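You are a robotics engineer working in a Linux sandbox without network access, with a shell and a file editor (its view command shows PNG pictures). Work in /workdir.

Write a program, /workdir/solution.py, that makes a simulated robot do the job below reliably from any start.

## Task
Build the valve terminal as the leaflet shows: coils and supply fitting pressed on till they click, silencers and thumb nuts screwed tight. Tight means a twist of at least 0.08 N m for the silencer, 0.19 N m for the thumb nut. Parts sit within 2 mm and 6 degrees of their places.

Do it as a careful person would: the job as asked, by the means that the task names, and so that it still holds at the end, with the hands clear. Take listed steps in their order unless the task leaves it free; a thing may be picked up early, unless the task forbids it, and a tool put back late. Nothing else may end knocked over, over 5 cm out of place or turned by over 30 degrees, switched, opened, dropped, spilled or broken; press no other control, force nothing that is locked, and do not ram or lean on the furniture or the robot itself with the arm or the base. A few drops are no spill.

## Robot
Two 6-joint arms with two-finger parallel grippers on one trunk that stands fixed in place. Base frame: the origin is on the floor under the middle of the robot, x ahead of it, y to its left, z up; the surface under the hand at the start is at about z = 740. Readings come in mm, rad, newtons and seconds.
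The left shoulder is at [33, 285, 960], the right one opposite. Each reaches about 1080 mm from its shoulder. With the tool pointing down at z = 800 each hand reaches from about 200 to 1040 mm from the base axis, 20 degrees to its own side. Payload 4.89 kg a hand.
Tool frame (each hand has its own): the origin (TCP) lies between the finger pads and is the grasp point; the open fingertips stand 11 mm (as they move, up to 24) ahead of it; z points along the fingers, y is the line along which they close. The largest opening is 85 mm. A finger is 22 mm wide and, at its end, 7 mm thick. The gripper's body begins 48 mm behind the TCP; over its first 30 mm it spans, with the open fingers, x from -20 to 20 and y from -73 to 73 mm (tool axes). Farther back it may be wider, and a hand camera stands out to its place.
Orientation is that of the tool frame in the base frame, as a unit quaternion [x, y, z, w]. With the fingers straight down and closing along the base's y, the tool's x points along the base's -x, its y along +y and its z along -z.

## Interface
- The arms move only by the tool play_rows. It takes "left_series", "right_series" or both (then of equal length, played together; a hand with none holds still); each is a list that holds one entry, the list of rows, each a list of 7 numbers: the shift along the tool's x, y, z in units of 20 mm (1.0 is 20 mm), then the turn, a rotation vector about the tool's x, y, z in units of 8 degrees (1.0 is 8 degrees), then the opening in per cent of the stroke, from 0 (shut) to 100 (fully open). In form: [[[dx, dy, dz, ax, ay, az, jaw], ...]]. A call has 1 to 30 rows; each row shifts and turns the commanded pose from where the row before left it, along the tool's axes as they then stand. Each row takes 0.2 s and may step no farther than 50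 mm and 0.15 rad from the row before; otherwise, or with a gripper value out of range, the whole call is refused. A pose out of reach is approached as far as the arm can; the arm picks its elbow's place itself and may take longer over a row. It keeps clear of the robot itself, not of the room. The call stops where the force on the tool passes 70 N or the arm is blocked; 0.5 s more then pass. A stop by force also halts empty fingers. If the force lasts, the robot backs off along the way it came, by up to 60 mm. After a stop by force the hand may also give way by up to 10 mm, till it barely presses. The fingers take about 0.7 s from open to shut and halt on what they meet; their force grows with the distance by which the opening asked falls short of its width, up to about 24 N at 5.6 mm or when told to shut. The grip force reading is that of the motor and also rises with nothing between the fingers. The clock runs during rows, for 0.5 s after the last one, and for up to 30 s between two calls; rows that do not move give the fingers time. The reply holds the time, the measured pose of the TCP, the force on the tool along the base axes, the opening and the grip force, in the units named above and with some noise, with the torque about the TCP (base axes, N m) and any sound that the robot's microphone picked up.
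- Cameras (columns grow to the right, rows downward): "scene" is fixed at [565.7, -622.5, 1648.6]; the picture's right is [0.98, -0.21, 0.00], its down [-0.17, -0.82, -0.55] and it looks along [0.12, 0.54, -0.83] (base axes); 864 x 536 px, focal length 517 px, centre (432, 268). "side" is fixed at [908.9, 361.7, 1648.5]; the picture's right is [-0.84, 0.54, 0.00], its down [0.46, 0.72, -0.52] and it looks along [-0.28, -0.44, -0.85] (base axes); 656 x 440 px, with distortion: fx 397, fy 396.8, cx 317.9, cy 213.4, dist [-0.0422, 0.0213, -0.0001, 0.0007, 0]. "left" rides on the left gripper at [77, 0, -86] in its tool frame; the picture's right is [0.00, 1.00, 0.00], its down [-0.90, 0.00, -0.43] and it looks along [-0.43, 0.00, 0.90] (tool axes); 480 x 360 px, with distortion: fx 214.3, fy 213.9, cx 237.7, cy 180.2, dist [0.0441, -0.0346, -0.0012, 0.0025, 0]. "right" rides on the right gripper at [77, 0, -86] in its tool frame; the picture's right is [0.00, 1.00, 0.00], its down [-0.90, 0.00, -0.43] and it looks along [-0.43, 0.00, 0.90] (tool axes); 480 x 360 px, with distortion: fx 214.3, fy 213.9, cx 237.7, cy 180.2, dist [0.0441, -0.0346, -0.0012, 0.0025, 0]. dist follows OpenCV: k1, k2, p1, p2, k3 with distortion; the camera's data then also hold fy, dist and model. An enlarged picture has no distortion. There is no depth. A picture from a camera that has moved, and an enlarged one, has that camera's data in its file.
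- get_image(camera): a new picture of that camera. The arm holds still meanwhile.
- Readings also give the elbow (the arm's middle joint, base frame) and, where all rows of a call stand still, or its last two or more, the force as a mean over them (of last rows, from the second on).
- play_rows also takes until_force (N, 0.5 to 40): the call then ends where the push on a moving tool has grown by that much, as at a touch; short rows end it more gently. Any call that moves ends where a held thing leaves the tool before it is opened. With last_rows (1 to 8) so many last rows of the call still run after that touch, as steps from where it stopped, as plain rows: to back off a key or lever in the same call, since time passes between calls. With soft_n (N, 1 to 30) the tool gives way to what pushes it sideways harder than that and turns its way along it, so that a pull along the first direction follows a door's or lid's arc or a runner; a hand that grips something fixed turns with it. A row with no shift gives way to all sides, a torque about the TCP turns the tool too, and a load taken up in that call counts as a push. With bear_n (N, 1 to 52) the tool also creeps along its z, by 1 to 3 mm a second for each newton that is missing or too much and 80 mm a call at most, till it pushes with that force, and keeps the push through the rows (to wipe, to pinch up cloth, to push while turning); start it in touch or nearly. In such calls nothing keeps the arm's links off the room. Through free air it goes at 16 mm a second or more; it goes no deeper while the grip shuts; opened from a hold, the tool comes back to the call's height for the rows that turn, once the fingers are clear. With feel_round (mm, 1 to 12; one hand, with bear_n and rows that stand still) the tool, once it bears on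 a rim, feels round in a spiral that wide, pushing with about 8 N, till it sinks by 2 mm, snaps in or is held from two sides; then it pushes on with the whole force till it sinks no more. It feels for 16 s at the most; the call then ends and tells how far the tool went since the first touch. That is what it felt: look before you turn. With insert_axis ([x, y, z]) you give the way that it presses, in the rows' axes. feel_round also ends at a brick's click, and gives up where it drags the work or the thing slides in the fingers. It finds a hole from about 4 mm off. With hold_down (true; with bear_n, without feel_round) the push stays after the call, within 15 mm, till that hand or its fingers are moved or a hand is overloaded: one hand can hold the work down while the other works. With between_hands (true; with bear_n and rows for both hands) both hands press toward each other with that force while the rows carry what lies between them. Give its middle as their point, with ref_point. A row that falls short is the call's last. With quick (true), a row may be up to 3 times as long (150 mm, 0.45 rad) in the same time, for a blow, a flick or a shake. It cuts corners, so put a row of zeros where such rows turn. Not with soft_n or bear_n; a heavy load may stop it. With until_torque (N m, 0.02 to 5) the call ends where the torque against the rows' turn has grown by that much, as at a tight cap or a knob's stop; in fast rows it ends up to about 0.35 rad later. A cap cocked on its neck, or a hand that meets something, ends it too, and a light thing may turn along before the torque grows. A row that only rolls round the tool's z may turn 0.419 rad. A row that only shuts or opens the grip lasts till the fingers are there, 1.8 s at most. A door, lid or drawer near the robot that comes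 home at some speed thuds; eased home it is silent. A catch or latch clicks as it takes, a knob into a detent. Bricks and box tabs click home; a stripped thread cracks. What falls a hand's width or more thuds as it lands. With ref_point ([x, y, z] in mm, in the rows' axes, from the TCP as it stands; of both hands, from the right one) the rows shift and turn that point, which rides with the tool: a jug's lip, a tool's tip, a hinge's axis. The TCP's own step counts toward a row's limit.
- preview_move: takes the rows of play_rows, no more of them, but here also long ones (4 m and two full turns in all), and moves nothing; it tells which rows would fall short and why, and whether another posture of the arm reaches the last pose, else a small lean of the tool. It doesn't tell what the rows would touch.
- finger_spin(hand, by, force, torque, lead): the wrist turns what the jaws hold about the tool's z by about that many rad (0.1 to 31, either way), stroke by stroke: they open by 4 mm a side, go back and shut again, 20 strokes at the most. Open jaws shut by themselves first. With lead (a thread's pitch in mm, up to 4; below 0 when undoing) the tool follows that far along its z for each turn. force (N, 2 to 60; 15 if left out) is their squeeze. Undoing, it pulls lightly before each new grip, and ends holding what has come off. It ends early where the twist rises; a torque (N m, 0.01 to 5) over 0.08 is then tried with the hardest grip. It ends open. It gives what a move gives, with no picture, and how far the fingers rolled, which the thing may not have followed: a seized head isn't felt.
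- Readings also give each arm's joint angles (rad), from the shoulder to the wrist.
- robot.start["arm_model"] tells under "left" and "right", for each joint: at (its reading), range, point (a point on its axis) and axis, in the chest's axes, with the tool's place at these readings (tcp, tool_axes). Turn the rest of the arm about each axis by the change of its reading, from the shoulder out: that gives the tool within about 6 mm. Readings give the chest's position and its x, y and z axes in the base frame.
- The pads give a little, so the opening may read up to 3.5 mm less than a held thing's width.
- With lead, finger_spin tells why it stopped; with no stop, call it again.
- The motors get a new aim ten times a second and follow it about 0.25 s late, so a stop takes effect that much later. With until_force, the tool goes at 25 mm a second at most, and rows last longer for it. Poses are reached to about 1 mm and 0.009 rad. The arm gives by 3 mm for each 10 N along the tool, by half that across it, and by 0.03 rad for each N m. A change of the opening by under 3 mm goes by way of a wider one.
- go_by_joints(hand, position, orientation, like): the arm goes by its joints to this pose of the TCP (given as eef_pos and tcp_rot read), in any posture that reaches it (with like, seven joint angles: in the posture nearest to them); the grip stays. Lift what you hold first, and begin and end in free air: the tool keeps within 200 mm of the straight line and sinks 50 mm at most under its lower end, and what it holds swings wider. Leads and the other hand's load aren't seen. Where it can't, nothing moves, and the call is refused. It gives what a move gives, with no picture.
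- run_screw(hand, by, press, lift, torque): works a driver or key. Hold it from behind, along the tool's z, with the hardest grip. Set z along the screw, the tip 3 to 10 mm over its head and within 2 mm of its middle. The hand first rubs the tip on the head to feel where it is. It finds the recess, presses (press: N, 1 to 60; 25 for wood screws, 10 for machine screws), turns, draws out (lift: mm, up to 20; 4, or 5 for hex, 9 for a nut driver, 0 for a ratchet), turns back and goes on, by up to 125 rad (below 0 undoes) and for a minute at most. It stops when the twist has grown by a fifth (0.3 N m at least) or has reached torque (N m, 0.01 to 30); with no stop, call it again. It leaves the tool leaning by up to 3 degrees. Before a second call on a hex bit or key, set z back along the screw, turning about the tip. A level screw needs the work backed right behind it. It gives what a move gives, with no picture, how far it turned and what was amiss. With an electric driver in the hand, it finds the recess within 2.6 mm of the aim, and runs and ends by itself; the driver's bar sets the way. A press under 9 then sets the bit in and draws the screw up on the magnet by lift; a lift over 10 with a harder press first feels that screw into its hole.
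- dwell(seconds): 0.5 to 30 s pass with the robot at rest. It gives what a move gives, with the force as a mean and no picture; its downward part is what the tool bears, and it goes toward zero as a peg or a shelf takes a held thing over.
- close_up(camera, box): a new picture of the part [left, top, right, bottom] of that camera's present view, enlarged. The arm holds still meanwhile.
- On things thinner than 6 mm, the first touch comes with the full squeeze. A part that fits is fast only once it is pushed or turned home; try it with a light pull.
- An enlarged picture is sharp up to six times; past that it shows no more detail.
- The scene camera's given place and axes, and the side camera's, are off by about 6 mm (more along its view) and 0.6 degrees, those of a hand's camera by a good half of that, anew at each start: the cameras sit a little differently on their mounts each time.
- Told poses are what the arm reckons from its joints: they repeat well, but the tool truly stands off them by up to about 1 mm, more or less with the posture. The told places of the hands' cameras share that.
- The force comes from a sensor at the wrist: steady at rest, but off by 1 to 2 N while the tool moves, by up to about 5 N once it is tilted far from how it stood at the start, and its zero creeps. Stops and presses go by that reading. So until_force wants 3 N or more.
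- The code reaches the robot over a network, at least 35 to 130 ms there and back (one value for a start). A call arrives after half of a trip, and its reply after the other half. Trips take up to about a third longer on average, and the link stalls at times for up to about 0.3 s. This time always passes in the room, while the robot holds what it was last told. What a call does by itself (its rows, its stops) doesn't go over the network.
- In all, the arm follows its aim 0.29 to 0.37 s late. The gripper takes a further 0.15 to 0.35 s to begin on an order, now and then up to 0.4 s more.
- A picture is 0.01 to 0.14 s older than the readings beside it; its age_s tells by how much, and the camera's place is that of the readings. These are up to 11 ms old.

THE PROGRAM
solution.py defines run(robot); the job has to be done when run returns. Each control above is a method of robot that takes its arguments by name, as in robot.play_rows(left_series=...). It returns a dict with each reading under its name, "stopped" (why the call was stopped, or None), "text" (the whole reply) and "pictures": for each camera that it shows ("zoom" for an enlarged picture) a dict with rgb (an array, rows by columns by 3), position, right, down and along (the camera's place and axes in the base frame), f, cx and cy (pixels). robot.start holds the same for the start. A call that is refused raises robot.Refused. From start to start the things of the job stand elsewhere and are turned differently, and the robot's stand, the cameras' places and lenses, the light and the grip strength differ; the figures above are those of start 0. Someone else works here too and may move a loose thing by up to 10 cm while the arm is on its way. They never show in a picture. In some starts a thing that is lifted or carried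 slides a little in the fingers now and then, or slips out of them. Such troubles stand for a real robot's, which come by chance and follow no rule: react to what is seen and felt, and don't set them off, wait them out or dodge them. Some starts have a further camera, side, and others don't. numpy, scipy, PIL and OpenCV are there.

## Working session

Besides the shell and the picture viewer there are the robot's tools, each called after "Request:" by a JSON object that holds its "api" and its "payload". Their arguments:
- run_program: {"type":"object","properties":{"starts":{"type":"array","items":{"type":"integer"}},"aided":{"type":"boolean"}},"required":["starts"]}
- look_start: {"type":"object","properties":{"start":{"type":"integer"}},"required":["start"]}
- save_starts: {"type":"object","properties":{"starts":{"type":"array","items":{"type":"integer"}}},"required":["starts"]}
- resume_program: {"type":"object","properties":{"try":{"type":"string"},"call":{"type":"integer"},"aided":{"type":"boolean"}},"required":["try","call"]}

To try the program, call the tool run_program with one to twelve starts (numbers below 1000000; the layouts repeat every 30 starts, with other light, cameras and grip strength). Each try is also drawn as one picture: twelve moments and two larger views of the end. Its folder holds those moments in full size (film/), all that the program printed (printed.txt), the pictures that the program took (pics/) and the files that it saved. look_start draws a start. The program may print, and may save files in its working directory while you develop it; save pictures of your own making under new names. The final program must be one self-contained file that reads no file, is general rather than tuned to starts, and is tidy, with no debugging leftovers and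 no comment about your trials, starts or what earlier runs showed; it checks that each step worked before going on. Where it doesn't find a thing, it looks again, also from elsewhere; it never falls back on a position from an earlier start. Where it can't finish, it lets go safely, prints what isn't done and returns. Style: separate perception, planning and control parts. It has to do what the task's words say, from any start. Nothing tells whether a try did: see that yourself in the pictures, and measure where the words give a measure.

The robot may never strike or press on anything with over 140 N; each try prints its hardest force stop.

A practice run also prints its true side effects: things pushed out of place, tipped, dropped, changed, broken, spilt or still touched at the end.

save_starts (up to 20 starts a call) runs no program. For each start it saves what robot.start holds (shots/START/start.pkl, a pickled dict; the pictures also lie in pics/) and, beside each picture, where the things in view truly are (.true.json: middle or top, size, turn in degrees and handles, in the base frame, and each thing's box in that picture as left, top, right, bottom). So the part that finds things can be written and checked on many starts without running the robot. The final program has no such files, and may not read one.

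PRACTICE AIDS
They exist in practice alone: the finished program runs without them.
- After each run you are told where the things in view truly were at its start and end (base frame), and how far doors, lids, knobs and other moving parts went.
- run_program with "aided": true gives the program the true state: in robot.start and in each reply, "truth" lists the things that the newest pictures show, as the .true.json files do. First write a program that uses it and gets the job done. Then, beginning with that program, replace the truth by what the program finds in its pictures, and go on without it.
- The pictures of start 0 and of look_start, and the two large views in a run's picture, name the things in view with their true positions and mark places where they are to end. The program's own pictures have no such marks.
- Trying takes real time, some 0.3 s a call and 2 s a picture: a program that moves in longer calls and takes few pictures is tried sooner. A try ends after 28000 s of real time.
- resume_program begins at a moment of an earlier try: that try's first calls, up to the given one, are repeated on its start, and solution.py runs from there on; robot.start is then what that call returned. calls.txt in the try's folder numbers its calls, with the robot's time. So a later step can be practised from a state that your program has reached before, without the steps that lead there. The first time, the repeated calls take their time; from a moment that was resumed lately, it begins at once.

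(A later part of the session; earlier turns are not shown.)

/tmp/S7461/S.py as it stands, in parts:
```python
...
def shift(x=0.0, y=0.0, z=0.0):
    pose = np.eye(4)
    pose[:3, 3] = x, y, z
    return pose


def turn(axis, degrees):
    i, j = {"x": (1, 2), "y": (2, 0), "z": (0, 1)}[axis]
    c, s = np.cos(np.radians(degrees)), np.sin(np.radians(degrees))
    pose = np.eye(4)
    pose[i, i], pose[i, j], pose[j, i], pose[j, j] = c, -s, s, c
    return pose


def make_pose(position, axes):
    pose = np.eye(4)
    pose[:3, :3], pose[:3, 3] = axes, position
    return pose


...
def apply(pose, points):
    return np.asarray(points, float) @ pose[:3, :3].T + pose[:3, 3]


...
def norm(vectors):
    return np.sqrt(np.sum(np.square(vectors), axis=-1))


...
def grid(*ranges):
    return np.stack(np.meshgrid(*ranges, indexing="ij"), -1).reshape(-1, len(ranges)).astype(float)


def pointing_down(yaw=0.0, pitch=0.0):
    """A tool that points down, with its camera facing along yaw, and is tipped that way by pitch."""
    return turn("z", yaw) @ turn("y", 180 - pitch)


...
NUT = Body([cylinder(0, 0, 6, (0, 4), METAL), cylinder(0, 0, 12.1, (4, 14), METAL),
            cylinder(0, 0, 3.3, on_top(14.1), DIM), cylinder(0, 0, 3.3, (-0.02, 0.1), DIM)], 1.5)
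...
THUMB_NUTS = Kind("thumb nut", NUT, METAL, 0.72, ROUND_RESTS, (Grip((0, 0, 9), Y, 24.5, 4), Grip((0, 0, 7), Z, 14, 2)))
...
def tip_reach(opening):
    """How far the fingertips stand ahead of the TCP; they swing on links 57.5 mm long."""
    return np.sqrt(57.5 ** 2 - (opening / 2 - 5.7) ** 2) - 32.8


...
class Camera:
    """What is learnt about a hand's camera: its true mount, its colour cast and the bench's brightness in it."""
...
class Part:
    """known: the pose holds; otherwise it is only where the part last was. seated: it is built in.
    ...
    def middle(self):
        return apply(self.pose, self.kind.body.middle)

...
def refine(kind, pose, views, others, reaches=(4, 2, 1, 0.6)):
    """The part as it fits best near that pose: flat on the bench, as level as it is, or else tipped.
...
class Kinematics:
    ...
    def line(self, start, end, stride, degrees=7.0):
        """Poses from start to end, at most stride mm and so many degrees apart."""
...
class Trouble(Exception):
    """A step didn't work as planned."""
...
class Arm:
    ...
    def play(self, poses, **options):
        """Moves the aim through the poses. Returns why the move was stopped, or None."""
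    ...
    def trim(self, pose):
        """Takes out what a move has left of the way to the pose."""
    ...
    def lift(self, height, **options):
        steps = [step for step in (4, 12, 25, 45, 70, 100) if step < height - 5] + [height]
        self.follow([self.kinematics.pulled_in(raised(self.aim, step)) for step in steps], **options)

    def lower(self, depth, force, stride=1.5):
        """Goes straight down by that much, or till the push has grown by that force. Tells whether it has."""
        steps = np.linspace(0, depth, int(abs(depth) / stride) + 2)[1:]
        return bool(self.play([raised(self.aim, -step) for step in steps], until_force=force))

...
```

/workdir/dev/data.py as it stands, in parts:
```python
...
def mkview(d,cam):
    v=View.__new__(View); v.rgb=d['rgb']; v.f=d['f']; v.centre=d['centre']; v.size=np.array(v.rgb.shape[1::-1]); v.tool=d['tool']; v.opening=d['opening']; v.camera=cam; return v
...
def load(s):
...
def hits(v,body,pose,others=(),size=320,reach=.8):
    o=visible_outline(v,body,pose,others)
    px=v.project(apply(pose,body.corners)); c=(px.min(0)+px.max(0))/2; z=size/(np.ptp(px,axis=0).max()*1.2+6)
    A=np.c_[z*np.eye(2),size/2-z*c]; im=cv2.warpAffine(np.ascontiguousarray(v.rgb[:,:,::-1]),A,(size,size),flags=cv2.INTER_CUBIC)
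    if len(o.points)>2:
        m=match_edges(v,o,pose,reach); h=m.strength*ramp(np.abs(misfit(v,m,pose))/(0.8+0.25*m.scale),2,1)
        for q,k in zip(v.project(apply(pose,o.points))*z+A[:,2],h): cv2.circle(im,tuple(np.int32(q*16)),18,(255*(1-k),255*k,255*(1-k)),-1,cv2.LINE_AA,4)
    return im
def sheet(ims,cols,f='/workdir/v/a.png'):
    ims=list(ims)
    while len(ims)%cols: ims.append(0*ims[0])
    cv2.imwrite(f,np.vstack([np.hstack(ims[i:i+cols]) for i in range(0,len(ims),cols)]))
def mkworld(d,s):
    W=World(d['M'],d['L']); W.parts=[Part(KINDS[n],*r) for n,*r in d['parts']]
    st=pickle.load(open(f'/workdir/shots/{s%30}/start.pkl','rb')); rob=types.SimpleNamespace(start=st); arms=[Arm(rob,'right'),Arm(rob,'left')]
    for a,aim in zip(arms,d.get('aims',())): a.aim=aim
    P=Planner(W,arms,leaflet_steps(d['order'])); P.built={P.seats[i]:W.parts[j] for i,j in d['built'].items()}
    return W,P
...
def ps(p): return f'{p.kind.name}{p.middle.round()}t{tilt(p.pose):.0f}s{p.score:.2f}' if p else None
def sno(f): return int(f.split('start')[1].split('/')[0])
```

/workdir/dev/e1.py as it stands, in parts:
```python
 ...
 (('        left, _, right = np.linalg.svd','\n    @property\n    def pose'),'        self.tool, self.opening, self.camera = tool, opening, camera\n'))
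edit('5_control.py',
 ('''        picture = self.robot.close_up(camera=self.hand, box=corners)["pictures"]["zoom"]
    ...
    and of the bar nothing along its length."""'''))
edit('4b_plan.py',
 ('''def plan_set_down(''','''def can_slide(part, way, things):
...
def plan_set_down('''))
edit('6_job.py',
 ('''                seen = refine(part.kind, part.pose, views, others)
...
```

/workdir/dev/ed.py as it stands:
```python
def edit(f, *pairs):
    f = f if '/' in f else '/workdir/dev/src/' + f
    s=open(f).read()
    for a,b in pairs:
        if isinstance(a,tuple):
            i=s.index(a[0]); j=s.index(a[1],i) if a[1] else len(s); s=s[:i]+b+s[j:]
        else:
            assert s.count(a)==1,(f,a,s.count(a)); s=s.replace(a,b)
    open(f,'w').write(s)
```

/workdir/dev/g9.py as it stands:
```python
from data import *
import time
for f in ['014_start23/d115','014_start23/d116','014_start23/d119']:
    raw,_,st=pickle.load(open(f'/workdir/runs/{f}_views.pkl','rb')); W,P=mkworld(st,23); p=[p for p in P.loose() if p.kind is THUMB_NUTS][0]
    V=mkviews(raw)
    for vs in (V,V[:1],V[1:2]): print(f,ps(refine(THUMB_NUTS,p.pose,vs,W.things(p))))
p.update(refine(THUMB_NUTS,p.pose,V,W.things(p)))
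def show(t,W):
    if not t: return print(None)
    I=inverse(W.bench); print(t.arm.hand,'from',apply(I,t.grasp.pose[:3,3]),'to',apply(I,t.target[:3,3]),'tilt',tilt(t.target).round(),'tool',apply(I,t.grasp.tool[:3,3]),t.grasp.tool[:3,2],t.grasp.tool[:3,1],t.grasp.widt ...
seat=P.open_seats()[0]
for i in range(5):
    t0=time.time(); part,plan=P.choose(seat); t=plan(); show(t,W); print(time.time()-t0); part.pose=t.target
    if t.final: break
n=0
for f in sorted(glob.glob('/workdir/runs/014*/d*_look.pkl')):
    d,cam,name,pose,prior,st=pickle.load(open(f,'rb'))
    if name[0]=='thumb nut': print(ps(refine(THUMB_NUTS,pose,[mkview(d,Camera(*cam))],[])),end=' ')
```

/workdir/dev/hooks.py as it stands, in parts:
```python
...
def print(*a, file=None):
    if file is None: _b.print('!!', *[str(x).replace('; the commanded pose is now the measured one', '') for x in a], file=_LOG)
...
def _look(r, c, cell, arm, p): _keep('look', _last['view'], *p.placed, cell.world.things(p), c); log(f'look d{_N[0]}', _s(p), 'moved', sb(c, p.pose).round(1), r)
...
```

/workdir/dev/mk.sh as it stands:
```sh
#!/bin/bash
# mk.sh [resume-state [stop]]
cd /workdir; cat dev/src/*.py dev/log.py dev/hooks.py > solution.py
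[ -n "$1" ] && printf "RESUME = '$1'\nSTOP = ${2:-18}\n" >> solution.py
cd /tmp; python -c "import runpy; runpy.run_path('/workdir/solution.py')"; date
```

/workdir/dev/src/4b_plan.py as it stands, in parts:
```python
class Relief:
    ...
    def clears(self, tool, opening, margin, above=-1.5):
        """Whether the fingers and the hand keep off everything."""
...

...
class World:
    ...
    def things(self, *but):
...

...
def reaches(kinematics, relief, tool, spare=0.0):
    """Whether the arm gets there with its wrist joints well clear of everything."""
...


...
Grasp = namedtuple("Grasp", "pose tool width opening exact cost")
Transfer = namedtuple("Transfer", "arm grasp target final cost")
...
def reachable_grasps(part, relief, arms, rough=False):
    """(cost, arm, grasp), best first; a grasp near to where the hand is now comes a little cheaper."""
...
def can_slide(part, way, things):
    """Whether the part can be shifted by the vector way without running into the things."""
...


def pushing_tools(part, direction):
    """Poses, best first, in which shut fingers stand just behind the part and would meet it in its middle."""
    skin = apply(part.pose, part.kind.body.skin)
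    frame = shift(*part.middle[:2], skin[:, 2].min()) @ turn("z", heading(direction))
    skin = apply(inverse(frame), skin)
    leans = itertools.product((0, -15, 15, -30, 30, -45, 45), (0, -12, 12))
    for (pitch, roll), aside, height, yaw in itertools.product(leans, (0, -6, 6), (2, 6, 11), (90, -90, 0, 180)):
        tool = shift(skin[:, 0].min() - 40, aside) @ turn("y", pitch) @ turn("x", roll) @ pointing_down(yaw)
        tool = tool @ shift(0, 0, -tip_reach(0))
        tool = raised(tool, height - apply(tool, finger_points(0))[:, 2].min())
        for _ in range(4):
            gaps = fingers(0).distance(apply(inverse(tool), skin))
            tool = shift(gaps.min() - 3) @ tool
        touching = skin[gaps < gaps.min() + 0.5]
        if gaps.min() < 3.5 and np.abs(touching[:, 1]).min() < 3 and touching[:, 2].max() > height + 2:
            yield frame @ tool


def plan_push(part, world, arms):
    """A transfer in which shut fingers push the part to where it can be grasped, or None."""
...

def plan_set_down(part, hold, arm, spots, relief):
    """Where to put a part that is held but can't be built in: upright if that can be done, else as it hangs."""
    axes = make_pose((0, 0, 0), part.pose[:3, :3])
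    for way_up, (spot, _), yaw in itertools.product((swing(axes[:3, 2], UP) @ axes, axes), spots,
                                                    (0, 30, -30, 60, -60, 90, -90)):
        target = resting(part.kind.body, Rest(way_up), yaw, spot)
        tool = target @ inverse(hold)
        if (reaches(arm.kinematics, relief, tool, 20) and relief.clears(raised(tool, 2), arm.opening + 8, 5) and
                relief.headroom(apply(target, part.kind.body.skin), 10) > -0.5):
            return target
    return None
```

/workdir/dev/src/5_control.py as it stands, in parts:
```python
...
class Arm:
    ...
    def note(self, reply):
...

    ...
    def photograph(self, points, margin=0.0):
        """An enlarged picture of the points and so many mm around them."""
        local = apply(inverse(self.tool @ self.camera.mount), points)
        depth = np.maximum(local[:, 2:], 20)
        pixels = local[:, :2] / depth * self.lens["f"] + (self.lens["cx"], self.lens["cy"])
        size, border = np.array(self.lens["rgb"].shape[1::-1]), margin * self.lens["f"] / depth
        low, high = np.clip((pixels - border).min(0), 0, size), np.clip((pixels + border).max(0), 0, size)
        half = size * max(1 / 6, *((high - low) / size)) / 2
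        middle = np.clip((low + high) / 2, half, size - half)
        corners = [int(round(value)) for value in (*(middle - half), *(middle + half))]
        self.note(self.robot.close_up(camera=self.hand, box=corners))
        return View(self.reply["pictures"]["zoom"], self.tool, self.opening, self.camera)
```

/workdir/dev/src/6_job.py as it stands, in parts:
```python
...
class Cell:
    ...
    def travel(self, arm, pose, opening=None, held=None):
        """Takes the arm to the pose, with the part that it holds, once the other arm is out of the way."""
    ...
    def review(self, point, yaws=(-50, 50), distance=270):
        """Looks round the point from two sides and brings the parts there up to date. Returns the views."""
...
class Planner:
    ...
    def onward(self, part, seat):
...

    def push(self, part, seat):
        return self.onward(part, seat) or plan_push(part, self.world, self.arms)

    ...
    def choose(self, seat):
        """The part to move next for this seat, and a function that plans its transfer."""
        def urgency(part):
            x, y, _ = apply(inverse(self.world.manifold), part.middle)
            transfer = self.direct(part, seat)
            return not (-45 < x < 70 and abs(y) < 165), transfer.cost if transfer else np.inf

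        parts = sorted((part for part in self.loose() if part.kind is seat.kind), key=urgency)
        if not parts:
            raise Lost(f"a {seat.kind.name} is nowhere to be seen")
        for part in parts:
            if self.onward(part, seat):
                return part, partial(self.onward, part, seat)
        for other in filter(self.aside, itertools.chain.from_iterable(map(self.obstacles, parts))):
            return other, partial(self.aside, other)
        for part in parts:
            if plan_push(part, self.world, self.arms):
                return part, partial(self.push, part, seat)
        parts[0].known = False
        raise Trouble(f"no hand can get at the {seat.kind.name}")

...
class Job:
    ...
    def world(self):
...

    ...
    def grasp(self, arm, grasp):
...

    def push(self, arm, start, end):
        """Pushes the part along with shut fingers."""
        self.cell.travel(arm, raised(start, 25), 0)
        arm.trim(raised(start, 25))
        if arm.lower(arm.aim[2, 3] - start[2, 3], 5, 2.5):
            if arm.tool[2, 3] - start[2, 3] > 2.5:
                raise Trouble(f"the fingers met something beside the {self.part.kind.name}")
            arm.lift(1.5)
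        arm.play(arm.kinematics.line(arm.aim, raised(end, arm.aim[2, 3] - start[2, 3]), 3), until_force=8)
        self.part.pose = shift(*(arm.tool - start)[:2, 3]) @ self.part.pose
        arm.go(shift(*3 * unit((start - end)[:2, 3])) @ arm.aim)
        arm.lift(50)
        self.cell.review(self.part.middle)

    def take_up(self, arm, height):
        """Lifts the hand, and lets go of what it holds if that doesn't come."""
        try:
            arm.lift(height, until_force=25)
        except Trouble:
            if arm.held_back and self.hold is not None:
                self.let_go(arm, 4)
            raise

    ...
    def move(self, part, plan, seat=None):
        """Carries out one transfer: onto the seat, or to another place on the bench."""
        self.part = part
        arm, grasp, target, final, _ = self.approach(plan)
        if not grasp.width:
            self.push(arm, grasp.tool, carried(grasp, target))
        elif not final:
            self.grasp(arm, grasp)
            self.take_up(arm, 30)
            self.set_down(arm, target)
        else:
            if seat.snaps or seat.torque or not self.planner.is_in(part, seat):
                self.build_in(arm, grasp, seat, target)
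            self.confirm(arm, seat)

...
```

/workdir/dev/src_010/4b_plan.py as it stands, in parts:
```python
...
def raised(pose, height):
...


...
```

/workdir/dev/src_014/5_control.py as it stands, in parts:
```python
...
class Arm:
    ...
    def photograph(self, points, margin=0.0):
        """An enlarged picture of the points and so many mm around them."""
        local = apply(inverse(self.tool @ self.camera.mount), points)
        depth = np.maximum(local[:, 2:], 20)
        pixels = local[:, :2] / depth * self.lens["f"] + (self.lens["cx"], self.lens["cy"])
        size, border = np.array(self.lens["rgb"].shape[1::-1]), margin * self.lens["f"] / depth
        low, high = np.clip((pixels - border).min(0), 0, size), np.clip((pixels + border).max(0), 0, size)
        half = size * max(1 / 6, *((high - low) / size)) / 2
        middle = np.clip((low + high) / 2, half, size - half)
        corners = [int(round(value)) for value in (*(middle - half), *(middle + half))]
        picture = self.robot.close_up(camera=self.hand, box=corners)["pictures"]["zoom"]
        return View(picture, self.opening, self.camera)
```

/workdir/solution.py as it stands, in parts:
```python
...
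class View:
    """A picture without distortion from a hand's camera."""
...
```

```bash
cd /workdir/dev; python - <<'E'
from ed import edit
edit('5_control.py',('''        self.note(self.robot.close_up(camera=self.hand, box=corners))
        return View(self.reply["pictures"]["zoom"], self.tool, self.opening, self.camera)''','''        picture = self.robot.close_up(camera=self.hand, box=corners)["pictures"]["zoom"]
        return View(picture, self.tool, self.opening, self.camera)'''))
E
cd ..; sed -n '/^def experiment/,$p' solution.py > /tmp/exp.py; dev/mk.sh 014_start23/state759.pkl; cat /tmp/exp.py >> solution.py
```

```text
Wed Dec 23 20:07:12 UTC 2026
```

Request:
{"api": "resume_program", "payload": {"try": "014_start23", "call": 759, "aided": true}}

```text
start 23: the program ran to its end; ended at 1737 s after 22 calls; force stops 0; side effects: none; picture: runs/016_start23/film.png
truly, at the start (base frame, mm): seal plate middle [832.0, 460.0, 742.0], turned -101.0 degrees; blue valve middle [640.0, 405.0, 760.0], turned -4.0 degrees; seal plate middle [793.0, 378.0, 742.0], turned -128.0 degrees; red valve middle [924.0, 256.0, 760.0], turned 152.0 degrees; seal plate middle [707.0, 237.0, 742.0], turned -97.0 degrees; gold valve middle [625.0, 225.0, 760.0], turned 161.0 degrees; seal plate middle [690.0, 302.0, 753.0], turned -88.0 degrees; blue valve middle [939.0, 56.0, 760.0], turned 7.0 degrees; clamp bar middle [748.0, 18.0, 743.0], turned -85.0 degrees; solenoid coil middle [1061.0, -159.0, 754.0], turned 151.0 degrees; solenoid coil middle [888.0, -26.0, 754.0], turned 76.0 degrees; solenoid coil middle [650.0, -142.0, 754.0], turned -15.0 degrees; solenoid coil middle [777.0, -181.0, 754.0], turned 22.0 degrees; silencer middle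 [852.0, -284.0, 761.0], turned 157.0 degrees; thumb nut middle [914.0, -127.0, 747.0], turned 27.0 degrees; silencer middle [726.0, -162.0, 761.0], turned 30.0 degrees
truly, at the end (base frame, mm): seal plate middle [822.0, 38.0, 766.0], turned 91.0 degrees; blue valve middle [836.0, 152.0, 789.0], turned -89.0 degrees; seal plate middle [822.0, 152.0, 766.0], turned 90.0 degrees; red valve middle [836.0, 114.0, 789.0], turned -90.0 degrees; seal plate middle [822.0, 76.0, 766.0], turned -90.0 degrees; gold valve middle [836.0, 76.0, 789.0], turned -89.0 degrees; blue valve middle [836.0, 38.0, 789.0], turned -89.0 degrees; clamp bar middle [820.0, 94.0, 802.0], turned 90.0 degrees; solenoid coil middle [868.0, 39.0, 797.0], turned -89.0 degrees; solenoid coil middle [868.0, 114.0, 797.0], turned -90.0 degrees; solenoid coil middle [868.0, 152.0, 797.0], turned -89.0 degrees; solenoid coil middle [868.0, 77.0, 797.0], turned -89.0 degrees; silencer middle [850.0, -42.0, 785.0], turned 131.0 degrees; thumb nut middle [885.0, -30.0, 747.0], turned -14.0 degrees; silencer middle [850.0, 232.0, 785.0], turned 42.0 degrees; thumb nut middle [820.0, 195.0, 812.0], turned 148.0 degrees
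```

```bash
cd /workdir; tail -32 runs/016_start23/log.txt | cut -c1-220
```

```text
   #1 1686s r 16  [862.5   7.5 924.6] F [0.  0.7 0.9] Tz -0.02 w 85.2 
   #3 1690s r 16  [877.8 -12.1 925.5] F [-0.7  1.2  0.8] Tz -0.02 w 85.2 
review d1 [883.  -7.] 2 1s
thumb nut[884.  -6. 747.]t180s0.81
   #5 1694s r 11  [886.7  -6.3 839.6] F [-1.2  0.2  1.4] Tz 0.0 w 0.0 
   #6 1697s r 11 {'until_force': 8} [886.5  -6.6 803.4] F [-0.7  1.   1.1] Tz -0.02 w 0.0 
   #7 1701s r 21 {'until_force': 3} [886.2  -6.9 783.2] F [-0.2  0.9  1.2] Tz -0.03 w 0.0 stopped in row 17: FORCE
   #8 1705s r 18 {'bear_n': 4} [904.8 -24.9 773.9] F [-0.3  1.2  1.7] Tz 0.0 w 0.0 
   #9 1707s r 5  [905.1 -24.5 814.6] F [-0.5  0.8  0.8] Tz -0.01 w 0.0 
   #10 1709s r 9  [863.9   7.8 924.3] F [0.3 0.3 0.9] Tz -0.03 w 85.2 
   #12 1713s r 16  [879.8 -11.9 926.5] F [-0.5  1.3  1. ] Tz -0.01 w 85.2 
review d2 [884.  -6.] 2 1s thumb nut[884.  -6. 747.]t180s0.80
thumb nut[884.  -6. 747.]t180s0.80
   #14 1718s r 11  [886.2  -6.1 838.8] F [0.1 0.4 0.8] Tz 0.01 w 0.0 
   #15 1721s r 10 {'until_force': 8} [887.2  -6.  803.7] F [-0.3  1.6  1. ] Tz 0.0 w 0.0 
   #16 1725s r 21 {'until_force': 3} [886.9  -6.6 782.5] F [0.  0.5 2.2] Tz 0.01 w 0.0 stopped in row 18: FORCE
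   #17 1729s r 18 {'bear_n': 10} [888.2 -29.1 778.2] F [ 0.2  5.6 10.3] Tz -0.05 w 0.0 
   #18 1731s r 5  [887.9 -30.2 812.9] F [0.1 1.1 0.6] Tz -0.03 w 0.0 
   #19 1733s r 9  [863.5   7.2 924.2] F [ 0.   0.4 -0.4] Tz -0.01 w 85.2 
   #21 1737s r 16  [881.  -11.8 926.5] F [-0.3  1.   0.4] Tz -0.01 w 85.2 
review d3 [884.  -6.] 2 1s thumb nut[884. -29. 747.]t180s0.81
thumb nut[884. -29. 747.]t180s0.81
```

```bash
cd /workdir/dev; export OMP_NUM_THREADS=1 OPENBLAS_NUM_THREADS=1; python - <<'E'
from ed import edit
edit('4b_plan.py',(("def pushing_tools(","def plan_set_down"),
'''def tools_on_top(part, bench):
    """Poses, best first, in which the shut fingertips rest on the part."""
    skin = apply(part.pose, part.kind.body.skin)
    top = make_pose((*part.middle[:2], skin[norm((skin - part.middle)[:, :2]) < 10, 2].max()), bench[:3, :3])
    leans, offsets = (sorted(grid(values, values), key=norm) for values in (range(-24, 25, 12), (-5, 0, 5)))
    for (pitch, roll), offset, yaw in itertools.product(leans, offsets, (0, 90, -90)):
        pose = top @ shift(*offset) @ turn("y", pitch) @ turn("x", roll) @ pointing_down(yaw)
        yield pose @ shift(0, 0, -tip_reach(0))


def plan_drag(part, world, arms):
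    """A transfer in which shut fingertips drag the part to where it can be grasped, or None."""
    relief = world.relief(part)
    for length, angle in itertools.product((30, 50, 75), (0, 90, 180, 270, 45, 135, 225, 315)):
        direction = (world.bench @ turn("z", angle))[:3, 0]
        target = shift(*length * direction) @ part.pose
        if not (can_slide(part, length * direction, world.things(part)) and
                reachable_grasps(Part(part.kind, shift(*-5 * direction) @ target), relief, arms)):
            continue
        for tool, arm in itertools.product(tools_on_top(part, world.bench), arms):
            way = (shift(*step * direction) @ tool for step in range(0, length + 1, 5))
            if all(relief.clears(pose, 0, 2) and reaches(arm.kinematics, relief, pose) for pose in way):
                return Transfer(arm, Grasp(part.pose, tool, 0, 0, False, 0), target, False, 0)
    return None


'''))
edit('6_job.py',
 ('''    def push(self, part, seat):
        return self.onward(part, seat) or plan_push(part, self.world, self.arms)''','''    def drag(self, part, seat):
        return self.onward(part, seat) or plan_drag(part, self.world, self.arms)'''),
 ('''            if plan_push(part, self.world, self.arms):
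                return part, partial(self.push, part, seat)''','''            if plan_drag(part, self.world, self.arms):
                return part, partial(self.drag, part, seat)'''),
 (('    def push(self, arm, start, end):','    def take_up'),'''    def drag(self, arm, start, end):
        """Presses the shut fingertips on the part and draws it along."""
        self.cell.travel(arm, raised(start, 25), 0)
        arm.trim(raised(start, 25))
        if not arm.lower(30, 4) or arm.tool[2, 3] - start[2, 3] > 8:
            raise Trouble(f"the fingertips didn't come down on the {self.part.kind.name}")
        way = shift(*(end - start)[:2, 3])
        arm.play([arm.aim] * 5 + arm.kinematics.line(arm.aim, way @ arm.aim, 3.2), bear_n=10, until_force=25)
        self.part.pose, arm.aim = way @ self.part.pose, arm.tool
        arm.lift(50)
        self.cell.review(self.part.middle)

'''),
 ("self.push(arm, grasp.tool","self.drag(arm, grasp.tool"))
E
timeout 300 python -u g9.py > /tmp/o1 2>&1 &  timeout 300 python -u tplan.py 48; wait; tail -n +10 /tmp/o1
```

```text
48 33s sil:r0>t90 r14/30°>t0 r1 bar:l45>t54 l3 nut:l4>t0 l2
right from [  62.66 -101.47   14.  ] to [  92.66 -101.47   14.  ] tilt 180.0 tool [  62.66 -111.4    36.31] [ 0.    0.41 -0.91] [0.   0.91 0.41] 0
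6.531754016876221
right from [  92.66 -101.47   14.  ] to [   7.01 -241.04   12.  ] tilt 90.0 tool [  95.31 -115.79   26.46] [-0.12  0.63 -0.77] [-0.98 -0.18  0.  ] 24.5
6.517325162887573
right from [   7.01 -241.04   12.  ] to [   3.47 -227.9    12.  ] tilt 90.0 tool [   7.   -232.05   32.33] [ 0.  0. -1.] [-1.  0.  0.] 24.5
3.1178393363952637
right from [   3.47 -227.9    12.  ] to [ -29. -222.    0.] tilt 0.0 tool [  14.33 -246.65   32.74] [-0.25  0.43 -0.87] [-0.87 -0.5   0.  ] 24.5
1.861234426498413
right from [ -29. -222.    0.] to [  -2.   -100.     64.11] tilt 0.0 tool [ -29.   -222.     29.33] [ 0.  0. -1.] [-0.71  0.71  0.  ] 24.5
1.2969582080841064
thumb nut[ 831. -122.  747.]t0s0.71 thumb nut[ 825. -209.  747.]t0s0.73 thumb nut[578. -75. 747.]t0s0.90 thumb nut[ 635. -260.  747.]t0s0.79 thumb nut[914. -53. 747.]t0s0.63 thumb nut[ 924. -118.  747.]t0s0.90 thumb nut[ 925. -118.  747.]t0s0.79 thumb nut[ 928. -123.  747.]t0s0.82 thumb nut[720. -10. 747.]t0s0.80 thumb nut[ 858. -254.  747.]t0s0.77 thumb nut[ 875. -167.  747.]t0s0.71 thumb nut[722.  37. 747.]t0s0.70 thumb nut[ 759. -237.  747.]t0s0.71 thumb nut[ 675. -125.  747.]t0s0.68 thumb nut[808.  34. 747.]t0s0.39 thumb nut[ 825. -216.  747.]t0s0.72 thumb nut[ 792. -128.  747.]t0s0.75 thumb nut[ 914. -127.  747.]t0s0.70 thumb nut[745.  69. 747.]t0s0.15 thumb nut[ 742. -218.  747.]t0s0.83 thumb nut[ 691. -150.  750.]t3s0.89 thumb nut[ 741. -234.  747.]t0s0.85 thumb nut[ 573. -322.  747.]t0s0.75 
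```

```bash
cd /workdir; grep -h "look d.*thumb nut" runs/014*/log.txt | cut -c1-130 | grep -E "808|745"; grep -n "def drag" -A14 dev/src/6_job.py | head -40; ls runs | tail -4
```

```text
269:    def drag(self, part, seat):
270-        return self.onward(part, seat) or plan_drag(part, self.world, self.arms)
271-
272-    def aside(self, part):
273-        return self.relay(part, self.last_seat(part.kind), least_way=60)
274-
275-    def obstacles(self, part):
276-        """The loose parts that keep the fingers from this one."""
277-        def free(without):
278-            return reachable_grasps(part, self.world.relief(part, *without), self.arms, rough=True)
279-
280-        neighbours = sorted(self.loose(), key=lambda other: norm(other.middle - part.middle))[1:5]
281-        for count in range(4):
282-            groups = list(filter(free, itertools.combinations(neighbours, count)))
283-            if groups:
--
362:    def drag(self, arm, start, end):
363-        """Presses the shut fingertips on the part and draws it along."""
364-        self.cell.travel(arm, raised(start, 25), 0)
365-        arm.trim(raised(start, 25))
366-        if not arm.lower(30, 4) or arm.tool[2, 3] - start[2, 3] > 8:
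367-            raise Trouble(f"the fingertips didn't come down on the {self.part.kind.name}")
368-        way = shift(*(end - start)[:2, 3])
369-        arm.play([arm.aim] * 5 + arm.kinematics.line(arm.aim, way @ arm.aim, 3.2), bear_n=10, until_force=25)
370-        self.part.pose, arm.aim = way @ self.part.pose, arm.tool
371-        arm.lift(50)
372-        self.cell.review(self.part.middle)
373-
374-    def take_up(self, arm, height):
375-        """Lifts the hand, and lets go of what it holds if that doesn't come."""
376-        try:
014_start26
014_start7
015_start23
016_start23
```

```bash
cd /workdir/dev; export OMP_NUM_THREADS=1 OPENBLAS_NUM_THREADS=1; cat > g11.py <<'E'
from data import *
ims=[]
for f in sorted(glob.glob('/workdir/runs/014*/d*_look.pkl')):
    d,cam,name,pose,prior,st=pickle.load(open(f,'rb'))
    if name[0]=='thumb nut':
        v=mkview(d,Camera(*cam)); W,P=mkworld(st,sno(f)); me=min(W.parts,key=lambda p:norm(p.pose[:3,3]-pose[:3,3]))
        r=refine(THUMB_NUTS,prior,[v],W.things(me),(6,4,2,1,.6))
        if r.score<.66: print(f[18:],ps(me),ps(r)); ims+=[hits(v,NUT,pose),hits(v,NUT,r.pose)]
sheet(ims,4)
E
timeout 300 python -u g11.py
```

```text
start2/d086_look.pkl thumb nut[ 675. -125.  747.]t0s0.65 thumb nut[ 675. -125.  747.]t0s0.65
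start2/d091_look.pkl thumb nut[807.  36. 747.]t0s0.93 thumb nut[808.  34. 747.]t0s0.43
```

View /workdir/v/a.png

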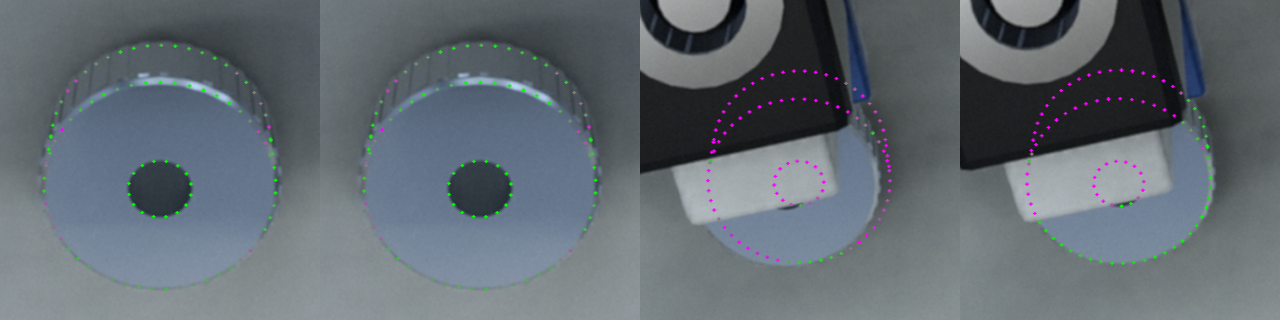

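```bash
cd /workdir; dev/mk.sh 014_start23/state759.pkl
```

```text
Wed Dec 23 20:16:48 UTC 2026
```

Request:
{"api": "resume_program", "payload": {"try": "014_start23", "call": 759, "aided": true}}

```text
start 23: the program ran to its end; ended at 6207 s after 402 calls; force stops 1, the hardest at 70 N; side effects: none; picture: runs/017_start23/film.png
truly, at the start (base frame, mm): seal plate middle [832.0, 460.0, 742.0], turned -101.0 degrees; blue valve middle [640.0, 405.0, 760.0], turned -4.0 degrees; seal plate middle [793.0, 378.0, 742.0], turned -128.0 degrees; red valve middle [924.0, 256.0, 760.0], turned 152.0 degrees; seal plate middle [707.0, 237.0, 742.0], turned -97.0 degrees; gold valve middle [625.0, 225.0, 760.0], turned 161.0 degrees; seal plate middle [690.0, 302.0, 753.0], turned -88.0 degrees; blue valve middle [939.0, 56.0, 760.0], turned 7.0 degrees; clamp bar middle [748.0, 18.0, 743.0], turned -85.0 degrees; solenoid coil middle [1061.0, -159.0, 754.0], turned 151.0 degrees; solenoid coil middle [888.0, -26.0, 754.0], turned 76.0 degrees; solenoid coil middle [650.0, -142.0, 754.0], turned -15.0 degrees; solenoid coil middle [777.0, -181.0, 754.0], turned 22.0 degrees; silencer middle [852.0, -284.0, 761.0], turned 157.0 degrees; thumb nut middle [914.0, -127.0, 747.0], turned 27.0 degrees; silencer middle [726.0, -162.0, 761.0], turned 30.0 degrees
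truly, at the end (base frame, mm): seal plate middle [822.0, 38.0, 766.0], turned 90.0 degrees; blue valve middle [836.0, 152.0, 789.0], turned -89.0 degrees; seal plate middle [822.0, 152.0, 766.0], turned 90.0 degrees; red valve middle [836.0, 114.0, 789.0], turned -90.0 degrees; seal plate middle [822.0, 76.0, 766.0], turned -90.0 degrees; gold valve middle [836.0, 76.0, 789.0], turned -89.0 degrees; blue valve middle [836.0, 37.0, 789.0], turned -90.0 degrees; clamp bar middle [820.0, 94.0, 802.0], turned 90.0 degrees; solenoid coil middle [868.0, 37.0, 797.0], turned -90.0 degrees; solenoid coil middle [868.0, 114.0, 797.0], turned -90.0 degrees; solenoid coil middle [868.0, 152.0, 797.0], turned -89.0 degrees; solenoid coil middle [868.0, 77.0, 797.0], turned -89.0 degrees; silencer middle [850.0, -42.0, 785.0], turned 131.0 degrees; thumb nut middle [820.0, -5.0, 812.0], turned -119.0 degrees; silencer middle [850.0, 232.0, 785.0], turned 42.0 degrees; thumb nut middle [820.0, 195.0, 812.0], turned 150.0 degrees
```

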